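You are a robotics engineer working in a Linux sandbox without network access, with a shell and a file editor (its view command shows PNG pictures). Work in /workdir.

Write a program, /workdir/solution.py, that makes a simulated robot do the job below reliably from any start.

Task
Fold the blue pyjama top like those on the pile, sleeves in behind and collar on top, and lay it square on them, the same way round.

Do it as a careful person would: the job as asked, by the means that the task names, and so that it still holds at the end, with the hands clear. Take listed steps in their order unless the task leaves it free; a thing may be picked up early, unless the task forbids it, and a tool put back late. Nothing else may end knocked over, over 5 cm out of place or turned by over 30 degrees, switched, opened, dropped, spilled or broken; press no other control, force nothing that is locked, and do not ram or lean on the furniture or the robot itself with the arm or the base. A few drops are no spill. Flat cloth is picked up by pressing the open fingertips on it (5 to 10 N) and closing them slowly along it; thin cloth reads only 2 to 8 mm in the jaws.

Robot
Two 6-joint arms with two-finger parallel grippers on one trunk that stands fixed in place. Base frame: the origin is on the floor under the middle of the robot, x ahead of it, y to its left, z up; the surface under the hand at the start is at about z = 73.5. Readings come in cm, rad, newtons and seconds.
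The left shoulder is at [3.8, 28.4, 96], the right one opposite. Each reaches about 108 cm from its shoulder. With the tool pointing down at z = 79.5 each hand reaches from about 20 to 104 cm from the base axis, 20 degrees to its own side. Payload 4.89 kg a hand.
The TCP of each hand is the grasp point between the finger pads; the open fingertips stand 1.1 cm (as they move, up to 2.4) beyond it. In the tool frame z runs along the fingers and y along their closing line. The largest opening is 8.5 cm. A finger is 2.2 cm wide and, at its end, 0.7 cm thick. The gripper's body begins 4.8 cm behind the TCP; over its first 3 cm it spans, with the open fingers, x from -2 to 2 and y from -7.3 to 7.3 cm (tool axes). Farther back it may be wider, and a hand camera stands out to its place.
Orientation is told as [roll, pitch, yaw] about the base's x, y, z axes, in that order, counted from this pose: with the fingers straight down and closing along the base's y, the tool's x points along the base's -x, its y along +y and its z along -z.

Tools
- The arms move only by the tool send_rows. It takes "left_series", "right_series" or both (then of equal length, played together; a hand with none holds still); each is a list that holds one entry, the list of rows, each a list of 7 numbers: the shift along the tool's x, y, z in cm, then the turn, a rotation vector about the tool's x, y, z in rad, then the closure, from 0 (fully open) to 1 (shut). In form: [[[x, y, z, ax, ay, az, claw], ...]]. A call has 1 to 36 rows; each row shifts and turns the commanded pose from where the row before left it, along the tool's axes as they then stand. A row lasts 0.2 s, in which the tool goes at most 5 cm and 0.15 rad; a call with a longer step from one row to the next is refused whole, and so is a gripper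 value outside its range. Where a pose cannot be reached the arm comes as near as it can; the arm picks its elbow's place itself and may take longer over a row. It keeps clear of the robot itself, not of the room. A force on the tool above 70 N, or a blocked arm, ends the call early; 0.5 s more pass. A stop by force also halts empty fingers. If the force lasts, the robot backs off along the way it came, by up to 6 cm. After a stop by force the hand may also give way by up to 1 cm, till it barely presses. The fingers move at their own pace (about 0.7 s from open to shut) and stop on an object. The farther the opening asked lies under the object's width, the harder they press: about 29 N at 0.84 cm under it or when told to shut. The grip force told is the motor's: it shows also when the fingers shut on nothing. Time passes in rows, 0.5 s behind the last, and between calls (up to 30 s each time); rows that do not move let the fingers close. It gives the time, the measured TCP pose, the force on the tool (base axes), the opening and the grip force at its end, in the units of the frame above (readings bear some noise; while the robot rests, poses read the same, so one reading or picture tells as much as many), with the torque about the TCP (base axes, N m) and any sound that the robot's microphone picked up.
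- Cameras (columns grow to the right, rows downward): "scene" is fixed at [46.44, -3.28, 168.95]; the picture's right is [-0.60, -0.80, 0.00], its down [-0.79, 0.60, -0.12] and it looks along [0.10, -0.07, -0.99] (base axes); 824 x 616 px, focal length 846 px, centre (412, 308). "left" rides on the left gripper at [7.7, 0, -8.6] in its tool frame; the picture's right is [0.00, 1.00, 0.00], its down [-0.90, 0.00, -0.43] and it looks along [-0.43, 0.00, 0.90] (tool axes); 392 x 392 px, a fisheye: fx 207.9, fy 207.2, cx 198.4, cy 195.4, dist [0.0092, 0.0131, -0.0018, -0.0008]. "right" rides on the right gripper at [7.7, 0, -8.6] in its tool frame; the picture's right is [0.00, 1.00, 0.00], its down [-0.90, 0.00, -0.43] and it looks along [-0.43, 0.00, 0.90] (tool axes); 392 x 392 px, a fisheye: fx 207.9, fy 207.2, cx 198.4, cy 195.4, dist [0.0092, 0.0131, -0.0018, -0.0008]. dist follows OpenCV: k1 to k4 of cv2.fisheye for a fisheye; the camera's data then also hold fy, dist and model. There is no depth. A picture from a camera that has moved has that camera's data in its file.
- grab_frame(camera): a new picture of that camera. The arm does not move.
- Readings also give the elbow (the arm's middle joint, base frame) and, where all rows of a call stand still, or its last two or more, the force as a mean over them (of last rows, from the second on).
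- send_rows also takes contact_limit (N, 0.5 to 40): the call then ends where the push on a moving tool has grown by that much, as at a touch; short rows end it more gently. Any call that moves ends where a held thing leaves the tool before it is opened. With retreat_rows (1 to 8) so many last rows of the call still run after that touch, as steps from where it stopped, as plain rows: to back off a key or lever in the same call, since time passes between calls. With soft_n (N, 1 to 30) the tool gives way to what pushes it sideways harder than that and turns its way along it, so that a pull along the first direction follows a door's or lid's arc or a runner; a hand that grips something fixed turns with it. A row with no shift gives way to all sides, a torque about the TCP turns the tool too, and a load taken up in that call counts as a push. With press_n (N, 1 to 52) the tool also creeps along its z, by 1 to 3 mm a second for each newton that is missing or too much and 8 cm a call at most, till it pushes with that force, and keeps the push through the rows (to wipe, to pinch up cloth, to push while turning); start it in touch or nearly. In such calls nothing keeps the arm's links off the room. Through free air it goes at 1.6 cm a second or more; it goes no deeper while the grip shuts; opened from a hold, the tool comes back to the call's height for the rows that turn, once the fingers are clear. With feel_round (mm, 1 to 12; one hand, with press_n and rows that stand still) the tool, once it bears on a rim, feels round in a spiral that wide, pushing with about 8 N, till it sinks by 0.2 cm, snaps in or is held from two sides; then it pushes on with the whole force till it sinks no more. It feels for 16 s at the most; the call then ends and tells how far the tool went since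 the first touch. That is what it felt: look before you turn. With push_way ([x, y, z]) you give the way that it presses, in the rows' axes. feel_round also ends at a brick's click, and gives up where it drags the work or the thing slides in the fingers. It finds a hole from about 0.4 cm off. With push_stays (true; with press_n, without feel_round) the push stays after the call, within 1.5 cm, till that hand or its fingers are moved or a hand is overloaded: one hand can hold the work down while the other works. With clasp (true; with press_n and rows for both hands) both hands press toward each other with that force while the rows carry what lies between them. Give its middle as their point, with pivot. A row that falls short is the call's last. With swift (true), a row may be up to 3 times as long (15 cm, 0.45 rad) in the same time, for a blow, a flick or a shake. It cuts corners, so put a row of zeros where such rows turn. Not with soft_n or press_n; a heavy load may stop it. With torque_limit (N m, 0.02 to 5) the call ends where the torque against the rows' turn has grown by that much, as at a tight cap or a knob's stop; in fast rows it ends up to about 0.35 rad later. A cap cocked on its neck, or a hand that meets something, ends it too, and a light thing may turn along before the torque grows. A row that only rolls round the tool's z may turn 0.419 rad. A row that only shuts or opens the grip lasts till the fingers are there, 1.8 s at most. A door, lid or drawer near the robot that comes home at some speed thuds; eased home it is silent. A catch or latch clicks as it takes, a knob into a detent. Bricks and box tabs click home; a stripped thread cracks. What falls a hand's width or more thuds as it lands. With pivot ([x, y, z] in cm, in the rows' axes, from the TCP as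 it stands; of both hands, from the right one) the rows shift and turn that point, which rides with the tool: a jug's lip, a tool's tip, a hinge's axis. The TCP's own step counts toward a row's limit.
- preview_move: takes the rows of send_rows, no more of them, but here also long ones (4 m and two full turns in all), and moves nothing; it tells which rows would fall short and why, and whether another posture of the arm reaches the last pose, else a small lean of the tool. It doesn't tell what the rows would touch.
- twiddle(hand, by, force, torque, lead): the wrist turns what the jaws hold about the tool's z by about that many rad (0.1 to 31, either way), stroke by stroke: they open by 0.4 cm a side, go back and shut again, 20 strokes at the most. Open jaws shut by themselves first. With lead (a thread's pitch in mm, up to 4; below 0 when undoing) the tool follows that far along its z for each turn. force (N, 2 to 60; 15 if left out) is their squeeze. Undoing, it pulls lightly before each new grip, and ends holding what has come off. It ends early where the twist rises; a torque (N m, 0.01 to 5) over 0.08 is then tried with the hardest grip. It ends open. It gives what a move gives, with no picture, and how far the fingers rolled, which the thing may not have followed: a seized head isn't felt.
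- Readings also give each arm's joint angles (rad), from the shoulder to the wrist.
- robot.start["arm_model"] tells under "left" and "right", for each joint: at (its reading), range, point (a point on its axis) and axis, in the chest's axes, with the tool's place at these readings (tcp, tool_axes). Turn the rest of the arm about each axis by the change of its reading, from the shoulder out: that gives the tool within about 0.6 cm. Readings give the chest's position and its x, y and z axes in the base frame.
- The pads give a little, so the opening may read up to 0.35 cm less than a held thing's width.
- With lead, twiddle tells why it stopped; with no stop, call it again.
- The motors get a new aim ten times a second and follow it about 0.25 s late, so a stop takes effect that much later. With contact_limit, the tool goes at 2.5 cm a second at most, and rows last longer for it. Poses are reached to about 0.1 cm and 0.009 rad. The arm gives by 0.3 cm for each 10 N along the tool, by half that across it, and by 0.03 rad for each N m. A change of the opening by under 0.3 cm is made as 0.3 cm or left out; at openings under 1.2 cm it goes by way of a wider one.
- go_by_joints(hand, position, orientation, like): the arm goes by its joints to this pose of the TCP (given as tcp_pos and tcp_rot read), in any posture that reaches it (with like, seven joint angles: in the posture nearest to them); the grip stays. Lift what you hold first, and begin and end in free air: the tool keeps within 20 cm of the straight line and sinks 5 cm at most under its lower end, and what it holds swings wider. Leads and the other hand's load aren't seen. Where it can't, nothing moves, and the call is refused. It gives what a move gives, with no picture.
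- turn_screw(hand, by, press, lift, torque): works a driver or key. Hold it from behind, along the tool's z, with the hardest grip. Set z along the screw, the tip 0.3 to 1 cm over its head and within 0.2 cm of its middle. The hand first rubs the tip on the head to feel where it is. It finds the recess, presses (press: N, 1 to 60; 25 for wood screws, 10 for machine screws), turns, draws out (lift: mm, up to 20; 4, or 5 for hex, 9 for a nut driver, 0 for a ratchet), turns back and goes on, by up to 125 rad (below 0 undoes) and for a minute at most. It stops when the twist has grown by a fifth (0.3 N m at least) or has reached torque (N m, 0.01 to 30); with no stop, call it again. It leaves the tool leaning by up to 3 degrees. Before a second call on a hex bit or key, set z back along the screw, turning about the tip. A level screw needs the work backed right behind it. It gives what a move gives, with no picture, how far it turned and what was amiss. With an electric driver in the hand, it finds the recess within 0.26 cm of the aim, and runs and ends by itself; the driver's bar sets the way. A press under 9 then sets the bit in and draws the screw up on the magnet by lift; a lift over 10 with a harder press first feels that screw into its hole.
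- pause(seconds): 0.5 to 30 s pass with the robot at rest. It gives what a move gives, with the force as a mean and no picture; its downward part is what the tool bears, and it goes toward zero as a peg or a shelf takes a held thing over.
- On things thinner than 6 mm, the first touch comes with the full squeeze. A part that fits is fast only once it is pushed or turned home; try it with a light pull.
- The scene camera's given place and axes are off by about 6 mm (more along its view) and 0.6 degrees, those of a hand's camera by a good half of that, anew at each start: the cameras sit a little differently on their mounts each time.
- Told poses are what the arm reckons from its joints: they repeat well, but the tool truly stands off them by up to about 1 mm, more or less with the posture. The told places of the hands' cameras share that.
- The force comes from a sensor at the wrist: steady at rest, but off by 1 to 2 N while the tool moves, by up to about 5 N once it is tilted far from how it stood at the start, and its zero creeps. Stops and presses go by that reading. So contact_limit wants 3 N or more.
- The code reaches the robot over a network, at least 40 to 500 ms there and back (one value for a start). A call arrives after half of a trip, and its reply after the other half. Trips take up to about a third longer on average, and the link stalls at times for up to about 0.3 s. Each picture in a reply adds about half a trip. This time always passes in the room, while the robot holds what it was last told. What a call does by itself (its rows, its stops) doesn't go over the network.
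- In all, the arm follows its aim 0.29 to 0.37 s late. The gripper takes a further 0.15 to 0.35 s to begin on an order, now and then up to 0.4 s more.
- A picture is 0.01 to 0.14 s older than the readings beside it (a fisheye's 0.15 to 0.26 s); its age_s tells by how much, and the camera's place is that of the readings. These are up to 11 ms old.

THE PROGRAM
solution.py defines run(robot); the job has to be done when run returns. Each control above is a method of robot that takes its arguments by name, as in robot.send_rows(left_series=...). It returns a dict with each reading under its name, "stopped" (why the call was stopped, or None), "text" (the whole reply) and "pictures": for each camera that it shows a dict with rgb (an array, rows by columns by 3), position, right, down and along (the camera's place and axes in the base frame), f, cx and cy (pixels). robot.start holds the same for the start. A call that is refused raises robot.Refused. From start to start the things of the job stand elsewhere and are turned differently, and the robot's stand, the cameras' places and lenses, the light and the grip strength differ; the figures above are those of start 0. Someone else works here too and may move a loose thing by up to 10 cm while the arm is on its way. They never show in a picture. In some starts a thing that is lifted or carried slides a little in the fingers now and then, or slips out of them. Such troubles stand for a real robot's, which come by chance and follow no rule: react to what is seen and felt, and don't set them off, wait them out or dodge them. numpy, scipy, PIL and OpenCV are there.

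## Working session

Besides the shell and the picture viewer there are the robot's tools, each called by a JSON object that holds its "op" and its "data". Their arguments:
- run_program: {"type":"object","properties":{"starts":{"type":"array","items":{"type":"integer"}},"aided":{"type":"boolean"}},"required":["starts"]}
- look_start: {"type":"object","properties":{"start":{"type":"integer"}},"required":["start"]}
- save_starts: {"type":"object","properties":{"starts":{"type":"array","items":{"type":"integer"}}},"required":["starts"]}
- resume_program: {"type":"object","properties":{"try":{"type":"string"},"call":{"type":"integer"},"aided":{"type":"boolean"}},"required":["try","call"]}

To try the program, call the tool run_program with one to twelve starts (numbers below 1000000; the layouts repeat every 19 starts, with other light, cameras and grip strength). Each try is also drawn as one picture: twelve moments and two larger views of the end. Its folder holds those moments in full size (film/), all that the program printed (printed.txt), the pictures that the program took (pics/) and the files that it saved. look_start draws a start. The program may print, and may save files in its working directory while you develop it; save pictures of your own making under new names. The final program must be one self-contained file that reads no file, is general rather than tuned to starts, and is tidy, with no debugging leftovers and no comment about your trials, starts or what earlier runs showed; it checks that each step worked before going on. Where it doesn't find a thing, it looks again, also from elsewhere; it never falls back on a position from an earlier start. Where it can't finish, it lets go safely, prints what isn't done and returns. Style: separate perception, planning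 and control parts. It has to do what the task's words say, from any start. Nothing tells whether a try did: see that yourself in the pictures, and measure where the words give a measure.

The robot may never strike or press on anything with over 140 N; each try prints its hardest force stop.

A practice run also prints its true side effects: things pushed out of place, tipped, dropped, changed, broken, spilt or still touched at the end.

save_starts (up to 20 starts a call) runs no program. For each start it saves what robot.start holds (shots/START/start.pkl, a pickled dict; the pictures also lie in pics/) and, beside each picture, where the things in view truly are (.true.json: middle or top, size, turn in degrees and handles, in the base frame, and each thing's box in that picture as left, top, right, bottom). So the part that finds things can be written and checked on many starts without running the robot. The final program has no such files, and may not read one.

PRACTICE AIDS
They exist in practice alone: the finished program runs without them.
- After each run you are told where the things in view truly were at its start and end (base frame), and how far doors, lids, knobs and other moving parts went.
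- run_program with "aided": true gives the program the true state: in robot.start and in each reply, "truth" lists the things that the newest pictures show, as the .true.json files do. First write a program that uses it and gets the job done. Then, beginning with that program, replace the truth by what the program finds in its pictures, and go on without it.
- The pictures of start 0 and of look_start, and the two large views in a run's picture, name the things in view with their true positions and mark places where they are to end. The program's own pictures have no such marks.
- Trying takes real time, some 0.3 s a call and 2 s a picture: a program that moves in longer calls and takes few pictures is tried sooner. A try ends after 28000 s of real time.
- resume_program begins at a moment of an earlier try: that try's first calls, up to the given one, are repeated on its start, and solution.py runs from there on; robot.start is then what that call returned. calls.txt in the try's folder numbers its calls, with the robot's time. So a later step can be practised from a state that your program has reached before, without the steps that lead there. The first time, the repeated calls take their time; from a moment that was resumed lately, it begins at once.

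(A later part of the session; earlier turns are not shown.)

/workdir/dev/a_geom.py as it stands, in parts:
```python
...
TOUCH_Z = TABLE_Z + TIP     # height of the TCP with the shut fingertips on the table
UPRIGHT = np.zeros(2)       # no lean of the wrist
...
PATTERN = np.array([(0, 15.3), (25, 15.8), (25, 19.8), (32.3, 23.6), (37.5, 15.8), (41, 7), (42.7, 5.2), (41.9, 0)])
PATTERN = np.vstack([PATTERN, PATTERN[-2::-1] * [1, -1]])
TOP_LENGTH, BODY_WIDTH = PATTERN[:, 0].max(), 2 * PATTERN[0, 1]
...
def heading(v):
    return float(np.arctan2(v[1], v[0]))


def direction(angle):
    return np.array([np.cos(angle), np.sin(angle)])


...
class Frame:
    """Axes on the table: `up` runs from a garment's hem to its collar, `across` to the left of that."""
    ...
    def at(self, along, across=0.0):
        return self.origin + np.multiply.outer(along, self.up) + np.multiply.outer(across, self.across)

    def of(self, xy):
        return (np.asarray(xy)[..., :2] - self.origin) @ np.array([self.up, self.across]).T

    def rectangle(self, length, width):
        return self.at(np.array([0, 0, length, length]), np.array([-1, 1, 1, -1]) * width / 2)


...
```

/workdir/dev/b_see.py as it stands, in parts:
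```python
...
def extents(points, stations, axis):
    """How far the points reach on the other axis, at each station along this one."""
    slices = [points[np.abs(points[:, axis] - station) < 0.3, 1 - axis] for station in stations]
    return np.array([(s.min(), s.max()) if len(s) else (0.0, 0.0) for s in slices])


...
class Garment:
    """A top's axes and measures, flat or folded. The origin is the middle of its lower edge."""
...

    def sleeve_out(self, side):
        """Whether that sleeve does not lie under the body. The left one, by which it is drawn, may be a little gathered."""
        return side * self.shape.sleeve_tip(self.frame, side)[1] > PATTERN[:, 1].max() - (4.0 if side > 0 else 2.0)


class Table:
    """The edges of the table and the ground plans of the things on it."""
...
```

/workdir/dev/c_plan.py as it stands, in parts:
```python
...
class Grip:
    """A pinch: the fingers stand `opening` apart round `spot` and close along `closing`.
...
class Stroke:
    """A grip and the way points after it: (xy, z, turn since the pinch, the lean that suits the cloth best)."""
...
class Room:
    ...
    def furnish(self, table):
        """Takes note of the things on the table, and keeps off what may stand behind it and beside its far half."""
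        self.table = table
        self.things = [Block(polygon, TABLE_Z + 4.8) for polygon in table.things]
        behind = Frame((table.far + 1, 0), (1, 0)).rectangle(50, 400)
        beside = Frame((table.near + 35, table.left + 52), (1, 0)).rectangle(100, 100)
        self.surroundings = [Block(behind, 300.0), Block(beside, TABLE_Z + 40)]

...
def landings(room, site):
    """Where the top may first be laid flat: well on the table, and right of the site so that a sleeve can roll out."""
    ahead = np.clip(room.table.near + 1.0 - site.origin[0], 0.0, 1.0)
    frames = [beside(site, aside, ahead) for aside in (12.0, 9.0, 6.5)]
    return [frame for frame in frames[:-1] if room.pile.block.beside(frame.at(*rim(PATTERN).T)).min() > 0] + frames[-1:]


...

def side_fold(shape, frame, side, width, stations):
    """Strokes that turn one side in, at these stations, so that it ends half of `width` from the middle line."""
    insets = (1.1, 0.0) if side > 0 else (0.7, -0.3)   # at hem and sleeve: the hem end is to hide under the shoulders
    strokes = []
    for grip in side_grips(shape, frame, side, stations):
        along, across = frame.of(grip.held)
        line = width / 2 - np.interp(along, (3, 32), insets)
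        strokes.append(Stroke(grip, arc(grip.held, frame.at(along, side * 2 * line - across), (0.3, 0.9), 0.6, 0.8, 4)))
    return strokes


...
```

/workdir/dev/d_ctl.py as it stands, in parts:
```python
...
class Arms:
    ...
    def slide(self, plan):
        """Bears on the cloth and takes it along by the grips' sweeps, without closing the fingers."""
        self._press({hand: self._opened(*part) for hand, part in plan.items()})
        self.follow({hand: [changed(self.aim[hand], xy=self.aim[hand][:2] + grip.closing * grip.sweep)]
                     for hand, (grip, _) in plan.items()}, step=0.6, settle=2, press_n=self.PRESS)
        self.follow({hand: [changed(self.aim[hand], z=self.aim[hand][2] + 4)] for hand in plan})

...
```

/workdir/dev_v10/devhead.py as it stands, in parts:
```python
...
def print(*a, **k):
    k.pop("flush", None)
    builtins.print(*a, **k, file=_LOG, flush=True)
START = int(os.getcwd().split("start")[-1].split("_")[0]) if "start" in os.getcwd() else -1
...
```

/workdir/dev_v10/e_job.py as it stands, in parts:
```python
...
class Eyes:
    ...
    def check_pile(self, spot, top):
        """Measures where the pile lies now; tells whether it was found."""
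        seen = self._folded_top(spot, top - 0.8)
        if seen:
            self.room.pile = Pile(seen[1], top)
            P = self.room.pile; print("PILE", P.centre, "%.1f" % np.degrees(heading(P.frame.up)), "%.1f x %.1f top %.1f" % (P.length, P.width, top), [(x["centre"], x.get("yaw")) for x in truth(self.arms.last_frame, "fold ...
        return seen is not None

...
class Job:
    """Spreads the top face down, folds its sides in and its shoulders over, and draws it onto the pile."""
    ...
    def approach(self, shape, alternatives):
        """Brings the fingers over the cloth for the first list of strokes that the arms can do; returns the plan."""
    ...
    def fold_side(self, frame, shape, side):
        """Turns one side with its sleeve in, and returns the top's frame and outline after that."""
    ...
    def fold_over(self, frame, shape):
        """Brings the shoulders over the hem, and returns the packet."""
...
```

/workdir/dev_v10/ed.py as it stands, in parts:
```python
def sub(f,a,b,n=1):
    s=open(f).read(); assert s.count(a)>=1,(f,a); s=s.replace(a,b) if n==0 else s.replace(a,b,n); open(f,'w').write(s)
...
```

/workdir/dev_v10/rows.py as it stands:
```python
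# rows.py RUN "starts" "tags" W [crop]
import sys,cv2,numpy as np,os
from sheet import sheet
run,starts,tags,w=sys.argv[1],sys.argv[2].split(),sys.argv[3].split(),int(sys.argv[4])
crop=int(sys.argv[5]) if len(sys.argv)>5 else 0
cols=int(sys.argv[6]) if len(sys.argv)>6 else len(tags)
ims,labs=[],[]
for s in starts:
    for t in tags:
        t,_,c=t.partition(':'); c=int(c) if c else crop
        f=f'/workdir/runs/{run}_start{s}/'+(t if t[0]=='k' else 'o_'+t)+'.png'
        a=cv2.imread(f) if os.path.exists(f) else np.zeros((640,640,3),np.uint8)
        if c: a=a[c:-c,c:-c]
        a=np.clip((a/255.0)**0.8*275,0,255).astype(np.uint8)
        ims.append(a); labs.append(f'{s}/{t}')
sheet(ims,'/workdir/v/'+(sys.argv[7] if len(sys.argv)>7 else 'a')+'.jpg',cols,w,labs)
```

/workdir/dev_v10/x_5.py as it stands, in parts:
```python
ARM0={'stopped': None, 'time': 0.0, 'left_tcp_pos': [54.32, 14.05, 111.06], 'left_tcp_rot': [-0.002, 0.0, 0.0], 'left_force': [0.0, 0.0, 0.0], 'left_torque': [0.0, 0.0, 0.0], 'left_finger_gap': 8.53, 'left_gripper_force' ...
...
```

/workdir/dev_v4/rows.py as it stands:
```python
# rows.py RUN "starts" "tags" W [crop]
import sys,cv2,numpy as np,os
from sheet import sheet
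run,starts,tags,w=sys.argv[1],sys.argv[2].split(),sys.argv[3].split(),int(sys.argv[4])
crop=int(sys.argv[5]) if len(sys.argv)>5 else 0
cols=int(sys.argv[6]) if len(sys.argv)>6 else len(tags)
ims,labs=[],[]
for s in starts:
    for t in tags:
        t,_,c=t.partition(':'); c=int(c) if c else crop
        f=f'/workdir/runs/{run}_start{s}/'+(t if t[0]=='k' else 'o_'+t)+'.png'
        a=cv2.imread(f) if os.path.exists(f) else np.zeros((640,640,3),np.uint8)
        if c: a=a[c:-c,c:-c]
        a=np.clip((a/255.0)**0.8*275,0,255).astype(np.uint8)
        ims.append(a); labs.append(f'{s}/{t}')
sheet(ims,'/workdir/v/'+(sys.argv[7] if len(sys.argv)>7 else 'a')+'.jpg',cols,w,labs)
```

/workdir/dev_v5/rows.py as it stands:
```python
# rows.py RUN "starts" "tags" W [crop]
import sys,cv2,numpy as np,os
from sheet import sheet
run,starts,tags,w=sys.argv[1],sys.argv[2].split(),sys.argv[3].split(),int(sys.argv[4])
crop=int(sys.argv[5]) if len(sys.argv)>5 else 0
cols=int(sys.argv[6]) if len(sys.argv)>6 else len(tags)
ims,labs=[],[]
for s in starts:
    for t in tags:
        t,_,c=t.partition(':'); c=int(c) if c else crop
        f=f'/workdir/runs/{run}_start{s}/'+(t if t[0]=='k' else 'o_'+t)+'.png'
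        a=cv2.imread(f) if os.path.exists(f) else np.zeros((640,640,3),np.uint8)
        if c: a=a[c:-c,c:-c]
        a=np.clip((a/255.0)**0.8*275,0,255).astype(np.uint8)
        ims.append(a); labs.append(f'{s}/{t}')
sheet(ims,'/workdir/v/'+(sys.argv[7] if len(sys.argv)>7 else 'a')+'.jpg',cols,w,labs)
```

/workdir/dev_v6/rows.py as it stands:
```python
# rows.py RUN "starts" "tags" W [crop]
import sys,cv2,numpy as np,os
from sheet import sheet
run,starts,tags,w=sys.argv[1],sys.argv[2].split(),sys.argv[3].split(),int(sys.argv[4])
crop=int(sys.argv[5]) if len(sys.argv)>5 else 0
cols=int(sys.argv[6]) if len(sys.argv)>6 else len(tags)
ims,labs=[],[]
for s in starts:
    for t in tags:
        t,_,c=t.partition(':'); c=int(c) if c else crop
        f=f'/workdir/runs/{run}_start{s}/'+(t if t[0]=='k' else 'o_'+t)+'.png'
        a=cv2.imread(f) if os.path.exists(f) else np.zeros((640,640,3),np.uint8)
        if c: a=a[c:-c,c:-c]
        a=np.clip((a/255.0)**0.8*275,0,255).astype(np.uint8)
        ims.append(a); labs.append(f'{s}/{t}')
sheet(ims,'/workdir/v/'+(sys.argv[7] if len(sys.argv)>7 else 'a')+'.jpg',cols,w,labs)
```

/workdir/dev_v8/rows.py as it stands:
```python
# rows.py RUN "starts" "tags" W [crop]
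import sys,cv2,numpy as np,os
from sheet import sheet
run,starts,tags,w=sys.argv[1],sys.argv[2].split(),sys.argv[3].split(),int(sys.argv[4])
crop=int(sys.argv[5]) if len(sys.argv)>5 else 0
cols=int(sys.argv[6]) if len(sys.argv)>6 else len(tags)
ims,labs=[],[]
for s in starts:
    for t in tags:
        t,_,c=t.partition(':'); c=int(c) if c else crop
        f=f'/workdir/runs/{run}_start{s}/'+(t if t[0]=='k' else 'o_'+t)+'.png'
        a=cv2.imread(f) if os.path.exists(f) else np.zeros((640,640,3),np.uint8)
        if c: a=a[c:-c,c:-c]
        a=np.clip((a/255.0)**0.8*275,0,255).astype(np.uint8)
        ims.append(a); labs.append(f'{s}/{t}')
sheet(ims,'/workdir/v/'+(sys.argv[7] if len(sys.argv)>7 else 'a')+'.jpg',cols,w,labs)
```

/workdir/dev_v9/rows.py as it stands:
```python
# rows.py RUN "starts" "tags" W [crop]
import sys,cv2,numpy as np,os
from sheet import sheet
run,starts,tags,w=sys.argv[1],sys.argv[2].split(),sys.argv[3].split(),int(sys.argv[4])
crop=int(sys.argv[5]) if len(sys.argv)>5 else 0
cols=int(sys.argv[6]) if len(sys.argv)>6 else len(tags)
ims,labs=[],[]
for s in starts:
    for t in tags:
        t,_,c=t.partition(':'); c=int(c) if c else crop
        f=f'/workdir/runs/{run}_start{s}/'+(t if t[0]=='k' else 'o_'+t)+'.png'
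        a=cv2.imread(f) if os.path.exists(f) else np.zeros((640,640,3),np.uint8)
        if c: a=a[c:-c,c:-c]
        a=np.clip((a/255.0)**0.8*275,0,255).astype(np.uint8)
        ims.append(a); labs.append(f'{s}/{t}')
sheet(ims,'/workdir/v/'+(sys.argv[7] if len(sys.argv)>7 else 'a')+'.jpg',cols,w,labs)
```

```bash
cd /workdir/dev; cp -r /workdir/dev /workdir/dev_v11; cat x_tow.py; echo ------; cat x_5.py; echo ------; cat rp.py; sed -n 1,200p ../runs/030_start201/calls.txt | sed -n 30,80p | cut -c1-170; grep -n "" ../runs/030_start201/log.txt | sed -n 30,85p | cut -c1-190
```

```text
# ---- tow experiment (resume)
def BOOT(robot, src, table, things):
    import types
    st0 = pickle.load(open(f"/workdir/shots/{START % 19}/start.pkl", "rb")) if False else ARM0
    st = dict(robot.start); st["arm_model"] = st0["arm_model"]; st["chest position"] = st0["chest position"]
    for k, v in st0.items(): st.setdefault(k, v)
    R = types.SimpleNamespace(start=st, send_rows=robot.send_rows, grab_frame=robot.grab_frame, Refused=robot.Refused)
    job = Job(R)
    T = Table.__new__(Table); T.near, T.far, T.left = table; T.right = -120; T.things = [np.array(things, float)]
    job.room.furnish(T)
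    return job
def PT(fr):
    return [(x["centre"][:2], x.get("yaw")) for x in truth(fr, "folded pyjama top")]
def run(robot):
    job = BOOT(robot, None, *TABLE)
    A, room, E = job.arms, job.room, job.eyes
    A.mount = MOUNT
    E.check_pile(np.array(PILE), 77.7); E.where = np.array(WHERE)
    shape = E.top(30, TABLE_Z + 1.5)
    packet, pile = Garment(shape, np.array([-1.0, 0]), 16.0), room.pile
    goal = Frame(pile.frame.at(-(pile.length + 1.0) / 2), pile.frame.up)
    EXPERIMENT(job, robot, shape, packet, pile, goal)
    FINAL(job)
def PEEK(job, robot, path, spy, first):
    A, room = job.arms, job.room
    for i, p in enumerate(path):
        moves = {"right": [changed(p, gap=0.0)]}
        near = distance(p[:2], room.pile.centre) < first
        A.follow(moves, 4.0)
        if near:
            for back in (0, 8, 16, 24):
                q = changed(spy, xy=spy[:2] + (0, back))
                if distance(A.aim["left"][:3], q[:3]) < 1: break
                if room.margin({"left": [A.aim["left"], q], "right": [A.aim["right"]] * 2}) > 0:
                    A.follow({"left": [q]}, settle=1); break
            fr = robot.grab_frame(camera="left"); cv2.imwrite(f"k{i}.png", np.asarray(fr["pictures"]["left"]["rgb"])[..., ::-1])
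            t = PT(fr) or PT(robot.grab_frame(camera="right"))
            print("PEEK", i, room.pile.frame.of(p[:2]), "z %.1f" % p[2], t)
------

ARM0={'stopped': None, 'time': 0.0, 'left_tcp_pos': [54.32, 14.05, 111.06], 'left_tcp_rot': [-0.002, 0.0, 0.0], 'left_force': [0.0, 0.0, 0.0], 'left_torque': [0.0, 0.0, 0.0], 'left_finger_gap': 8.53, 'left_gripper_force': 0.0, 'left_joint angles': [0.281, 0.119, 0.0, 1.527, 1.648, 1.569, 0.281], 'left_elbow': [10.69, 39.89, 138.19], 'right_tcp_pos': [47.69, -41.18, 108.2], 'right_tcp_rot': [0.0, 0.0, 0.0], 'right_force': [0.0, 0.0, 0.0], 'right_torque': [0.0, 0.0, 0.0], 'right_finger_gap': 8.53, 'right_gripper_force': 0.0, 'right_joint angles': [-0.307, -0.223, 0.0, 1.923, 1.7, 1.571, -0.307], 'right_elbow': [-2.7, -38.49, 137.39], 'chest position': [-0.02, -0.01, 96.01], 'chest axes': [[1.0, 0.0, 0.0], [0.0, 1.0, 0.0], [0.0, 0.0, 1.0]], 'arm_model': {'left': {'at': [0.28152, 0.11938, 0.0, 1.52664, 1.64742, 1.56923, 0.28135], 'range': [[-2.96706, 2.96706], [-1.65806, 1.95477], [0.0, 0.0], [0.03491, 2.86234], [-1.15192, 4.76475], [-2.96706, 2.96706], [-3.05433, 3.05433]], 'point': [[6.0, 42.0, 0.0], [2.17, 28.74, 0.0], [2.17, 28.74, 0.0], [10.67, 39.92, 42.2], [48.22, 29.06, 39.25], [44.69, 16.86, 39.25], [54.31, 14.06, 29.26]], 'axis': [[0.0, 0.0, -1.0], [0.2778, 0.9606, 0.0], [0.0, 0.0, 0.0], [0.2778, 0.9606, 0.0], [-0.2778, -0.9606, 0.0], [0.9606, -0.2778, 0.0013], [-0.0009, 0.0019, 1.0]], 'slides': [False, False, False, False, False, False, False], 'tcp': [54.32, 14.04, 15.06], 'tool_axes': [[-1.0, 0.0002, -0.0009], [0.0002, 1.0, -0.0019], [0.0009, -0.0019, -1.0]]}, 'right': {'at': [-0.3077, -0.22288, 0.0, 1.92283, 1.6996, 1.57097, -0.30718], 'range': [[-2.96706, 2.96706], [-1.65806, 1.95477], [0.0, 0.0], [0.03491, 2.86234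], [-1.15192, 4.76475], [-2.96706, 2.96706], [-3.05433, 3.05433]], 'point': [[6.0, -42.0, 0.0], [10.18, -28.85, 0.0], [10.18, -28.85, 0.0], [-2.74, -38.49, 41.45], [34.31, -50.26, 36.4], [38.16, -38.16, 36.4], [47.68, -41.19, 26.4]], 'axis': [[0.0, 0.0, 1.0], [0.3029, 0.953, 0.0], [0.0, 0.0, 0.0], [0.3029, 0.953, 0.0], [-0.3029, -0.953, 0.0], [-0.953, 0.3029, 0.0003], [-0.0004, 0.0, -1.0]], 'slides': [False, False, False, False, False, False, False], 'tcp': [47.68, -41.19, 12.19], 'tool_axes': [[-1.0, 0.0006, 0.0004], [0.0006, 1.0, 0.0], [-0.0004, 0.0, -1.0]]}}}
MOUNT={'left':None,'right':np.array([0.050450289536817204, 0.08139491667782695, 0.037694471981098085, -0.0004911599867603545, 0.0005617516464822198, 0.0008530971564757659])}
TABLE=((33.6,102.6,27.6),[[75,-8],[100.4,-8],[100.4,25.4],[75,25.4]])
PILE=(52.7,-62.1)
WHERE=(44,-19)
------
# rp.py RUN starts : replays a dev-free run's pictures through the dev build, writing log.txt and o_*.png into the run's folder
import os,sys,time,glob
sys.path.insert(0,'/workdir/dev')
from ld import *
from fake import Fake
from multiprocessing import Pool
RUN=sys.argv[1]
SRC=os.environ.get('SRC','/workdir/dev')
src=''.join(open(f'{SRC}/{f}').read() for f in 'a_geom.py devhead.py b_see.py c_plan.py d_ctl.py e_job.py'.split())
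def go(S):
    d=f'/workdir/runs/{RUN}_start{S}'; os.chdir(d); open('log.txt','w')
    G={}; exec(src,G); G['SIDEVIEWS']=lambda job:None
    seq=[load(f) for f in sorted(glob.glob(d+'/pics/*.png')) if not f.split('/')[-1].startswith('000')]
    R=Fake(S%19)
    def grab(camera): return dict(pictures={camera:seq.pop(0)})
    R.grab_frame=grab
    try: G['run'](R)
    except Exception as e: return S,repr(e),len(seq)
    return S,'ok',len(seq)
if __name__=='__main__': print(Pool(8).map(go,list(map(int,sys.argv[2].split()))))
30 80.5 s send_rows
31 82.0 s send_rows
32 83.4 s send_rows
33 84.8 s send_rows
34 88.8 s send_rows
35 91.1 s send_rows
36 92.7 s send_rows
37 97.8 s send_rows
38 98.3 s grab_frame
39 105.0 s send_rows
40 105.5 s grab_frame
41 110.0 s send_rows
42 111.9 s send_rows
43 114.0 s send_rows
44 121.6 s send_rows
45 123.9 s send_rows
46 125.5 s send_rows
47 130.5 s send_rows
48 131.1 s grab_frame
49 136.1 s send_rows
50 136.6 s grab_frame
51 141.1 s send_rows
52 142.9 s send_rows
53 145.2 s send_rows
54 147.6 s send_rows
55 149.1 s send_rows
56 150.7 s send_rows
57 155.8 s send_rows
58 156.3 s grab_frame
59 160.8 s send_rows
60 162.6 s send_rows
61 164.4 s send_rows
62 166.6 s send_rows
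63 168.8 s send_rows
64 171.0 s send_rows
65 172.6 s send_rows
66 177.0 s send_rows
67 177.6 s grab_frame
68 183.8 s send_rows
69 184.4 s grab_frame
70 188.8 s send_rows
71 190.6 s send_rows
72 192.3 s send_rows
73 194.6 s send_rows
74 197.7 s send_rows
75 199.9 s send_rows
76 201.8 s send_rows
77 206.9 s send_rows
78 207.4 s grab_frame
79 212.9 s send_rows
80 213.4 s grab_frame
30:  mv t=53.7 w=34 n=1  | l [ 35.    -8.3  111.9   -1.57   0.     0.  ] g0.4 F[0.0, 0.0, 0.0] | r [ 35.   -55.7  111.9    1.57   0.25   0.  ] g0.4 F[0.0, 0.0, 0.0] 
31:  mv t=57.2 w=34 n=14  | l [70.   -8.3  76.7  -1.57  0.    0.  ] g0.4 F[0.0, 0.0, 0.0] | r [ 70.   -55.7   76.7    1.57   0.    -0.  ] g0.4 F[0.0, 0.0, 0.0] 
32:  mv t=58.3 w=34 n=2  | l [70.6  -8.3  76.7  -1.57  0.    0.  ] g1.8 F[0.0, 0.0, 0.0] | r [ 70.6  -55.7   76.7    1.57   0.    -0.  ] g1.8 F[0.0, 0.0, 0.0] 
33:  mv t=59.4 w=34 n=2  | l [71.6  -8.3  80.2  -1.57  0.    0.  ] g1.8 F[0.0, 0.0, 0.0] | r [ 71.6  -55.7   80.2    1.57   0.    -0.  ] g1.8 F[0.0, 0.0, 0.0] 
34:  mv t=63.9 w=34 n=19  | l [ 38.   40.  113.5   0.    0.    0. ] g8.5 F[0.0, 0.0, 0.0] | r [ 59.8 -32.  113.5  -0.    0.   -0. ] g8.5 F[0.0, 0.0, 0.0] 
35:VIEW 2 area 885 [ 59.35 -29.17] []
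36:FLAT [ 44.84 -28.77] 0.02 L 28.0 w 30.8 flat 0.511 marks 2 [26.47 19.76] [ 24.4  -23.81]
37:PLAN twists 1 cost 1.37
38:PLAN twists 1 cost 1.37
39:  mv t=68.2 w=43 n=18  | l [ 46.68 -17.11  83.1    1.56   0.     0.  ] g3.2 F[0.0, 0.0, 0.0] | r [ 46.32 -41.31  83.1    1.56   0.    -0.  ] g3.2 F[0.0, 0.0, 0.0] 
40:  mv t=69.5 w=44 n=3 {'contact_limit': 10.0} | l [ 46.68 -17.11  76.1    1.56   0.     0.  ] g3.2 F[0.0, 0.0, 0.0] | r [ 46.32 -41.31  76.1    1.56   0.    -0.  ] g3.2 F[0.0, 0.0, 0.0] 
41:  mv t=70.8 w=44 n=3 {'press_n': 7.0} | l [ 46.68 -17.11  76.1    1.56   0.     0.  ] g3.2 F[0.0, 0.0, 0.0] | r [ 46.32 -41.31  76.1    1.56   0.    -0.  ] g3.2 F[0.0, 0.0, 0.0] 
42:  mv t=72.1 w=44 n=3 {'press_n': 7.0} | l [ 46.68 -17.11  76.1    1.56   0.     0.  ] g3.2 F[0.0, 0.0, 0.0] | r [ 46.32 -41.31  76.1    1.56   0.    -0.  ] g3.2 F[0.0, 0.0, 0.0] 
43:  mv t=73.4 w=44 n=3 {'press_n': 7.0} | l [ 46.68 -17.11  76.1    1.56   0.     0.  ] g3.2 F[0.0, 0.0, 0.0] | r [ 46.32 -41.31  76.1    1.56   0.    -0.  ] g3.2 F[0.0, 0.0, 0.0] 
44:  mv t=74.5 w=44 n=2 {'press_n': 7.0} | l [ 46.68 -17.11  76.1    1.56   0.     0.  ] g0.4 F[0.0, 0.0, 0.0] | r [ 46.32 -41.31  76.1    1.56   0.    -0.  ] g0.4 F[0.0, 0.0, 0.0] 
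45:  mv t=81.6 w=44 n=32  | l [ 36.19 -18.75  76.86   1.57  -0.3   -0.  ] g0.4 F[0.0, 0.0, 0.0] | r [ 36.9  -45.25  76.7    1.57   0.    -0.  ] g0.4 F[0.0, 0.0, 0.0] 
46:  mv t=82.7 w=44 n=2  | l [ 35.59 -18.75  76.86   1.57  -0.3   -0.  ] g1.8 F[0.0, 0.0, 0.0] | r [ 36.3  -45.2   76.7    1.57   0.    -0.  ] g1.8 F[0.0, 0.0, 0.0] 
47:  mv t=83.8 w=44 n=2  | l [ 33.56 -18.75  80.2    1.57  -0.3   -0.  ] g1.8 F[0.0, 0.0, 0.0] | r [ 35.31 -45.1   80.2    1.57   0.    -0.  ] g1.8 F[0.0, 0.0, 0.0] 
48:  mv t=88.3 w=44 n=19  | l [ 38.   40.  113.5  -0.    0.    0. ] g8.5 F[0.0, 0.0, 0.0] | r [ 60.8 -32.  113.5  -0.    0.   -0. ] g8.5 F[0.0, 0.0, 0.0] 
49:VIEW 3 area 1383 [ 55.84 -31.51] []
50:FLAT [ 35.   -32.07] 0.03 L 42.8 w 32.0 flat 0.940 marks 0 [30.29 20.28] [ 34.77 -19.69]
51:PLAN twists 1 cost 0.02
52:PEEL -1
53:PLAN twists 1 cost 0.02
54:  mv t=92.2 w=46 n=16  | l [ 38.   40.  113.5   0.   -0.    0. ] g8.5 F[0.0, 0.0, 0.0] | r [ 73.85 -44.79  83.17  -1.54   0.09   0.  ] g3.2 F[0.0, 0.0, 0.0] 
55:  mv t=93.5 w=47 n=3 {'contact_limit': 10.0} | r [ 73.85 -44.79  76.17  -1.54   0.09   0.  ] g3.2 F[0.0, 0.0, 0.0] 
56:  mv t=94.8 w=47 n=3 {'press_n': 7.0} | r [ 73.85 -44.79  76.17  -1.54   0.09   0.  ] g3.2 F[0.0, 0.0, 0.0] 
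57:  mv t=96.1 w=47 n=3 {'press_n': 7.0} | r [ 73.85 -44.79  76.17  -1.54   0.09   0.  ] g3.2 F[0.0, 0.0, 0.0] 
58:  mv t=97.4 w=47 n=3 {'press_n': 7.0} | r [ 73.85 -44.79  76.17  -1.54   0.09   0.  ] g3.2 F[0.0, 0.0, 0.0] 
59:  mv t=98.5 w=47 n=2 {'press_n': 7.0} | r [ 72.25 -44.85  76.17  -1.54   0.09   0.  ] g0.4 F[0.0, 0.0, 0.0] 
60:  mv t=100.4 w=47 n=6  | r [ 71.8  -37.86  77.4   -1.54   0.     0.  ] g0.4 F[0.0, 0.0, 0.0] 
61:  mv t=101.5 w=47 n=2  | r [ 71.78 -37.26  77.4   -1.54   0.     0.  ] g1.8 F[0.0, 0.0, 0.0] 
62:  mv t=102.6 w=47 n=2  | r [ 71.75 -36.26  80.9   -1.54   0.     0.  ] g1.8 F[0.0, 0.0, 0.0] 
63:PLAN twists 1 cost 0.03
64:  mv t=106.9 w=48 n=18  | l [ 37.49 -16.66  83.17   0.03  -0.     0.09] g3.2 F[0.0, 0.0, 0.0] | r [ 64.93 -11.85  83.17   0.03  -0.     0.09] g3.2 F[0.0, 0.0, 0.0] 
65:  mv t=108.2 w=49 n=3 {'contact_limit': 10.0} | l [ 37.49 -16.66  76.17   0.03  -0.     0.09] g3.2 F[0.0, 0.0, 0.0] | r [ 64.93 -11.85  76.17   0.03  -0.     0.09] g3.2 F[0.0, 0.0, 0.0] 
66:  mv t=109.5 w=49 n=3 {'press_n': 7.0} | l [ 37.49 -16.66  76.17   0.03  -0.     0.09] g3.2 F[0.0, 0.0, 0.0] | r [ 64.93 -11.85  76.17   0.03  -0.     0.09] g3.2 F[0.0, 0.0, 0.0] 
67:  mv t=110.8 w=49 n=3 {'press_n': 7.0} | l [ 37.49 -16.66  76.17   0.03  -0.     0.09] g3.2 F[0.0, 0.0, 0.0] | r [ 64.93 -11.85  76.17   0.03  -0.     0.09] g3.2 F[0.0, 0.0, 0.0] 
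68:  mv t=112.1 w=49 n=3 {'press_n': 7.0} | l [ 37.49 -16.66  76.17   0.03  -0.     0.09] g3.2 F[0.0, 0.0, 0.0] | r [ 64.93 -11.85  76.17   0.03  -0.     0.09] g3.2 F[0.0, 0.0, 0.0] 
69:  mv t=113.2 w=49 n=2 {'press_n': 7.0} | l [ 37.54 -18.26  76.17   0.03  -0.     0.09] g0.4 F[0.0, 0.0, 0.0] | r [ 64.99 -13.45  76.17   0.03  -0.     0.09] g0.4 F[0.0, 0.0, 0.0] 
70:  mv t=114.7 w=49 n=4  | l [38.8  -5.91 76.95  0.03 -0.    0.25] g0.4 F[0.0, 0.0, 0.0] | r [66.39 -2.01 76.95  0.03 -0.    0.25] g0.4 F[0.0, 0.0, 0.0] 
71:  mv t=115.8 w=49 n=2  | l [38.86 -5.31 76.95  0.03 -0.    0.25] g1.8 F[0.0, 0.0, 0.0] | r [66.46 -1.41 76.95  0.03 -0.    0.25] g1.8 F[0.0, 0.0, 0.0] 
72:  mv t=116.9 w=49 n=2  | l [38.96 -3.45 80.34  0.03 -0.    0.25] g1.8 F[0.0, 0.0, 0.0] | r [66.58  0.45 80.34  0.03 -0.    0.25] g1.8 F[0.0, 0.0, 0.0] 
73:  mv t=120.8 w=49 n=16  | l [ 38.   40.  113.5   0.    0.   -0. ] g8.5 F[0.0, 0.0, 0.0] | r [ 60.8 -20.  113.5   0.    0.    0. ] g8.5 F[0.0, 0.0, 0.0] 
74:VIEW 4 area 1394 [ 55.92 -21.76] []
75:FLAT [ 34.79 -21.22] -0.03 L 43.1 w 31.8 flat 0.944 marks 0 [31.44 21.09] [ 33.84 -22.46]
76:PLAN twists 1 cost 0.16
77:  mv t=125.7 w=52 n=21  | l [ 37.74 -36.22  83.22  -0.03   0.15  -0.09] g3.2 F[0.0, 0.0, 0.0] | r [ 68.33 -43.57  83.17  -0.03  -0.    -0.09] g3.2 F[0.0, 0.0, 0.0] 
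78:  mv t=127.0 w=52 n=3 {'contact_limit': 10.0} | l [ 37.74 -36.22  76.22  -0.03   0.15  -0.09] g3.2 F[0.0, 0.0, 0.0] | r [ 68.33 -43.57  76.17  -0.03  -0.    -0.09] g3.2 F[0.0, 0.0, 0.0] 
79:  mv t=128.3 w=52 n=3 {'press_n': 7.0} | l [ 37.74 -36.22  76.22  -0.03   0.15  -0.09] g3.2 F[0.0, 0.0, 0.0] | r [ 68.33 -43.57  76.17  -0.03  -0.    -0.09] g3.2 F[0.0, 0.0, 0.0] 
80:  mv t=129.6 w=52 n=3 {'press_n': 7.0} | l [ 37.74 -36.22  76.22  -0.03   0.15  -0.09] g3.2 F[0.0, 0.0, 0.0] | r [ 68.33 -43.57  76.17  -0.03  -0.    -0.09] g3.2 F[0.0, 0.0, 0.0] 
81:  mv t=130.9 w=52 n=3 {'press_n': 7.0} | l [ 37.74 -36.22  76.22  -0.03   0.15  -0.09] g3.2 F[0.0, 0.0, 0.0] | r [ 68.33 -43.57  76.17  -0.03  -0.    -0.09] g3.2 F[0.0, 0.0, 0.0] 
82:  mv t=132.0 w=52 n=2 {'press_n': 7.0} | l [ 37.78 -34.62  76.22  -0.03   0.15  -0.09] g0.4 F[0.0, 0.0, 0.0] | r [ 68.37 -41.97  76.17  -0.03  -0.    -0.09] g0.4 F[0.0, 0.0, 0.0] 
83:  mv t=134.5 w=52 n=9  | l [ 37.71 -24.15  76.89  -0.03   0.02   0.6 ] g0.4 F[0.0, 0.0, 0.0] | r [ 68.96 -20.51  76.89  -0.03   0.02   0.6 ] g0.4 F[0.0, 0.0, 0.0] 
84:  mv t=135.6 w=52 n=2  | l [ 37.73 -23.55  76.89  -0.03   0.02   0.6 ] g1.8 F[0.0, 0.0, 0.0] | r [ 68.98 -19.91  76.89  -0.03   0.02   0.6 ] g1.8 F[0.0, 0.0, 0.0] 
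85:  mv t=136.9 w=52 n=3  | l [ 37.81 -20.58  79.78  -0.03   0.02   0.6 ] g1.8 F[0.0, 0.0, 0.0] | r [ 69.06 -16.94  79.78  -0.03   0.02   0.6 ] g1.8 F[0.0, 0.0, 0.0] 
```

```bash
cd /workdir/dev; cat > e11.py <<'E'
from ed import *
sub('b_see.py','''    def sleeve_out(self, side):''','''    def dent(self, side):
        """How far that shoulder falls short of the pattern's, where the side is to be folded."""
        places, (along, across) = np.arange(9.0, 12.5), PATTERN[5:3:-1].T
        reach = extents(self.frame.of(self.shape.points), side * places, 1)[:, 1]
        return float(np.mean(np.interp(places, across, along) + self.length - TOP_LENGTH - reach))

    def sleeve_out(self, side):''')
sub('c_plan.py','''def side_fold(shape''','''def smoothing(top, side):
    """A stroke that presses on a dented shoulder and slides it out."""
    frame = top.frame
    edge = top.shape.edge(frame.at(top.length - 12.0, side * 11.0), frame.up)
    grip = Grip(edge - 2.2 * frame.up, frame.up + 0.3 * side * frame.across, 1.5, min(top.dent(side), 1.5) + 1.0)
    return Stroke(grip, [(grip.held, TOUCH_Z + 4, 0.0, UPRIGHT)])


def side_fold(shape''')
E
PYTHONPATH=. python3 e11.py
grep '^ARM0' x_5.py > x_arm.py
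cat > x_sh.py <<'E'

# ---- shoulder experiment (resume)
import types
CASES = {201: dict(m=[-0.17,-0.07,-0.1,0.33,-0.21,-0.28,-1.34], pile=(63.04,-69.01), site=(35.,-20.), table=(34.,103.2,28.), tub=((74.16,-8.69),(103.37,27.7))),
         224: dict(m=[0.02,0.13,-0.01,0.31,-0.34,0.06,-0.1], pile=(65.56,-72.11), site=(38.2,-12.), table=(39.2,109.,12.8), tub=((79.7,-23.87),(109.09,12.41)))}
def BOOT(robot):
    C = CASES[START]; st = dict(robot.start); st["arm_model"] = ARM0["arm_model"]
    for k, v in ARM0.items(): st.setdefault(k, v)
    job = Job(types.SimpleNamespace(start=st, send_rows=robot.send_rows, grab_frame=robot.grab_frame, Refused=robot.Refused))
    T = Table.__new__(Table); T.near, T.far, T.left = C["table"]; T.right = -120
    lo, hi = np.array(C["tub"]); T.things = [Frame((lo + hi) / 2 - 12.95 * direction(0.07), direction(0.07)).rectangle(25.9, 34.5)]
    job.room.furnish(T); job.arms.mount["right"] = np.array(C["m"]) / [1, 1, 1, 57, 57, 57, 100]
    job.eyes.check_pile(np.array(C["pile"]), 77.9)
    job.site = Frame(C["site"], (1, 0)); job.landing = landings(job.room, job.site)[0]; job.eyes.where = job.site.at(21.0)
    return job
def MEASURE(job):
    top = Garment(job.eyes.top(), job.site.up, 22.0); A = np.arange(7., 19.5)
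    print("DENT %.2f %.2f" % (top.dent(-1), top.dent(1)), top.frame.origin, "%.3f L %.1f" % (heading(top.frame.up), top.length), extents(top.frame.of(top.shape.points), -A, 1)[:, 1] - top.length - np.array([-1.1,-1.7,-2.1,-2.7,-3.2,-3.6,-4.0,-4.5,-4.8,-5.3,-5.7,-6.2,-6.7]))
    return top
def run(robot):
    job = BOOT(robot); top = MEASURE(job)
    for _ in range(2):
        if top.dent(-1) < 0.3: break
        job.arms.slide(job.approach(top.shape, [[smoothing(top, -1)]])); top = MEASURE(job)
    frame, shape = top.frame, top.shape
    for side in (-1, 1): frame, shape = job.fold_side(frame, shape, side)
    job.fold_over(frame, shape)
E
./mk.sh a_geom.py devhead.py b_see.py c_plan.py d_ctl.py e_job.py x_arm.py x_sh.py; grep grab ../runs/029_start224/calls.txt; grep grab ../runs/030_start201/calls.txt
```

```text
built
2 2.8 s grab_frame
3 2.9 s grab_frame
5 8.2 s grab_frame
7 10.8 s grab_frame
9 14.3 s grab_frame
11 19.4 s grab_frame
13 26.1 s grab_frame
15 30.0 s grab_frame
17 34.3 s grab_frame
19 39.6 s grab_frame
21 45.7 s grab_frame
39 79.1 s grab_frame
41 85.5 s grab_frame
49 110.7 s grab_frame
51 115.2 s grab_frame
59 131.5 s grab_frame
67 145.2 s grab_frame
69 150.6 s grab_frame
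77 168.1 s grab_frame
79 173.2 s grab_frame
88 192.0 s grab_frame
90 196.6 s grab_frame
96 209.2 s grab_frame
98 215.4 s grab_frame
107 235.5 s grab_frame
109 240.0 s grab_frame
111 246.3 s grab_frame
120 271.4 s grab_frame
2 3.1 s grab_frame
3 3.8 s grab_frame
5 10.3 s grab_frame
7 14.2 s grab_frame
9 18.8 s grab_frame
11 24.8 s grab_frame
13 32.8 s grab_frame
15 38.0 s grab_frame
17 43.8 s grab_frame
19 50.5 s grab_frame
21 57.6 s grab_frame
38 98.3 s grab_frame
40 105.5 s grab_frame
48 131.1 s grab_frame
50 136.6 s grab_frame
58 156.3 s grab_frame
67 177.6 s grab_frame
69 184.4 s grab_frame
78 207.4 s grab_frame
80 213.4 s grab_frame
88 235.5 s grab_frame
90 242.9 s grab_frame
99 268.2 s grab_frame
101 273.4 s grab_frame
103 280.5 s grab_frame
112 308.9 s grab_frame
```

{"op": "resume_program", "data": {"try": "030_start201", "call": 66, "aided": false}}

```text
start 201: the program ran to its end; ended at 316 s after 51 calls; force stops 0; side effects: none; picture: runs/031_start201/film.png
truly, at the start (base frame, cm): blue pyjama top middle [53.5, -12.6, 77.0], its own corners (two of the hem, then the upper outer ends) [[55.3, -16.9, 73.8], [54.8, -12.7, 73.6], [59.3, -6.2, 73.6], [44.1, -17.2, 73.6]], the middle of its top edge [50.8, -7.8, 74.1], 21% lying open; folded pyjama top middle [63.2, -69.3, 76.6], turned -89.0 degrees; folded pyjama top middle [63.1, -68.9, 74.5], turned -91.0 degrees; laundry tub middle [88.7, 9.0, 75.7], turned -86.0 degrees
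truly, at the end (base frame, cm): blue pyjama top middle [48.6, -22.1, 74.8], its own corners (two of the hem, then the upper outer ends) [[42.5, -24.6, 74.7], [42.9, -18.7, 74.4], [47.3, -20.8, 74.0], [43.2, -18.8, 75.8]], the middle of its top edge [36.2, -23.1, 73.7], 30% lying open
```

```bash
cd /workdir/dev; grep -v '^  mv' ../runs/031_start201/log.txt | cut -c1-220; grep -A8 -m1 "PLAN" ../runs/031_start201/log.txt; python3 rows.py 031 "201" "1 2 3 4 5 6" 620 60 3
```

```text
PILE [ 63.05 -69.03] 0.9 22.7 x 18.7 top 77.9 []
VIEW 1 area 1394 [ 55.93 -21.77] []
DENT 1.25 -0.34 [ 34.79 -21.22] -0.028 L 43.3 [-0.58 -0.76 -1.33 -1.31 -1.38 -1.75 -1.92 -1.8  -1.87 -1.73 -1.51 -1.38 -1.25]
PLAN twists 1 cost 0.01
VIEW 2 area 1420 [ 56.63 -21.88] []
DENT 0.83 -0.18 [ 35.19 -21.61] -0.002 L 43.6 [-0.68 -0.87 -1.07 -0.87 -0.97 -1.16 -0.76 -0.46 -0.56 -0.46 -0.45 -0.35 -0.25]
PLAN twists 1 cost 0.01
VIEW 3 area 1436 [ 57.54 -22.16] []
DENT 0.10 -0.35 [ 35.89 -22.58] 0.039 L 43.5 [-0.35 -0.39 -0.43 -0.27 -0.21 -0.25 -0.28  0.18  0.24  0.3   0.06 -0.08  0.18]
PLAN twists 1 cost 0.13
VIEW 4 area 1087 [ 57.15 -17.79] []
SIDE -1 [-8.03 -8.37 -8.7  -9.04 -8.98 -9.11 -9.05 -9.18 -9.31 -9.06]
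PLAN twists 1 cost 0.13
VIEW 5 area 777 [ 56.89 -22.42] []
SIDE 1 [9.21 9.23 9.24 9.26 9.27 9.28 9.1  8.91 8.93 8.94]
STRIP [ 35.43 -22.97] 0.02 L 43.7 w 18.0
INSET 0.0 drawn 4.2
PLAN twists 1 cost 0.60
VIEW 6 area 415 [ 47.74 -22.2 ] []
PACKET [ 58.93 -21.67] -3.09 L 23.7 w 18.2 marks [10.61  0.14] []
PLAN twists 1 cost 0.01
  mv t=191.9 w=581 n=14  | l [ 38.03  40.03 113.49  -0.01  -0.    -0.  ] g8.53 F[-0.9, -0.1, -0.2] | r [ 70.75 -33.37  83.12   1.25   0.     0.  ] g1.44 F[0.4, 0.0, 0.6] 
  mv t=196.8 w=597 n=3 {'contact_limit': 10.0} | r [ 70.92 -33.23  76.13   1.26  -0.     0.  ] g1.48 F[0.5, 0.0, 1.8] 
  mv t=198.6 w=610 n=3 {'press_n': 7.0} | r [ 70.94 -33.22  76.05   1.26  -0.     0.  ] g1.48 F[-0.8, 0.1, 7.1] 
  mv t=201.0 w=628 n=6 {'press_n': 7.0} | r [ 73.03 -33.89  76.03   1.26  -0.     0.  ] g1.48 F[-2.1, 0.4, 7.7] 
  mv t=202.4 w=637 n=1  | r [ 73.03 -33.92  79.77   1.26  -0.     0.  ] g1.48 F[0.4, 0.4, -0.2] 
  mv t=206.6 w=643 n=15  | l [ 38.08  40.02 113.53   0.     0.     0.01] g8.53 F[-0.7, -0.3, 0.1] | r [ 60.81 -21.73 113.48  -0.     0.01   0.  ] g8.53 F[0.8, 0.1, -0.1] 
VIEW 2 area 1420 [ 56.63 -21.88] []
DENT 0.83 -0.18 [ 35.19 -21.61] -0.002 L 43.6 [-0.68 -0.87 -1.07 -0.87 -0.97 -1.16 -0.76 -0.46 -0.56 -0.46 -0.45 -0.35 -0.25]
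```

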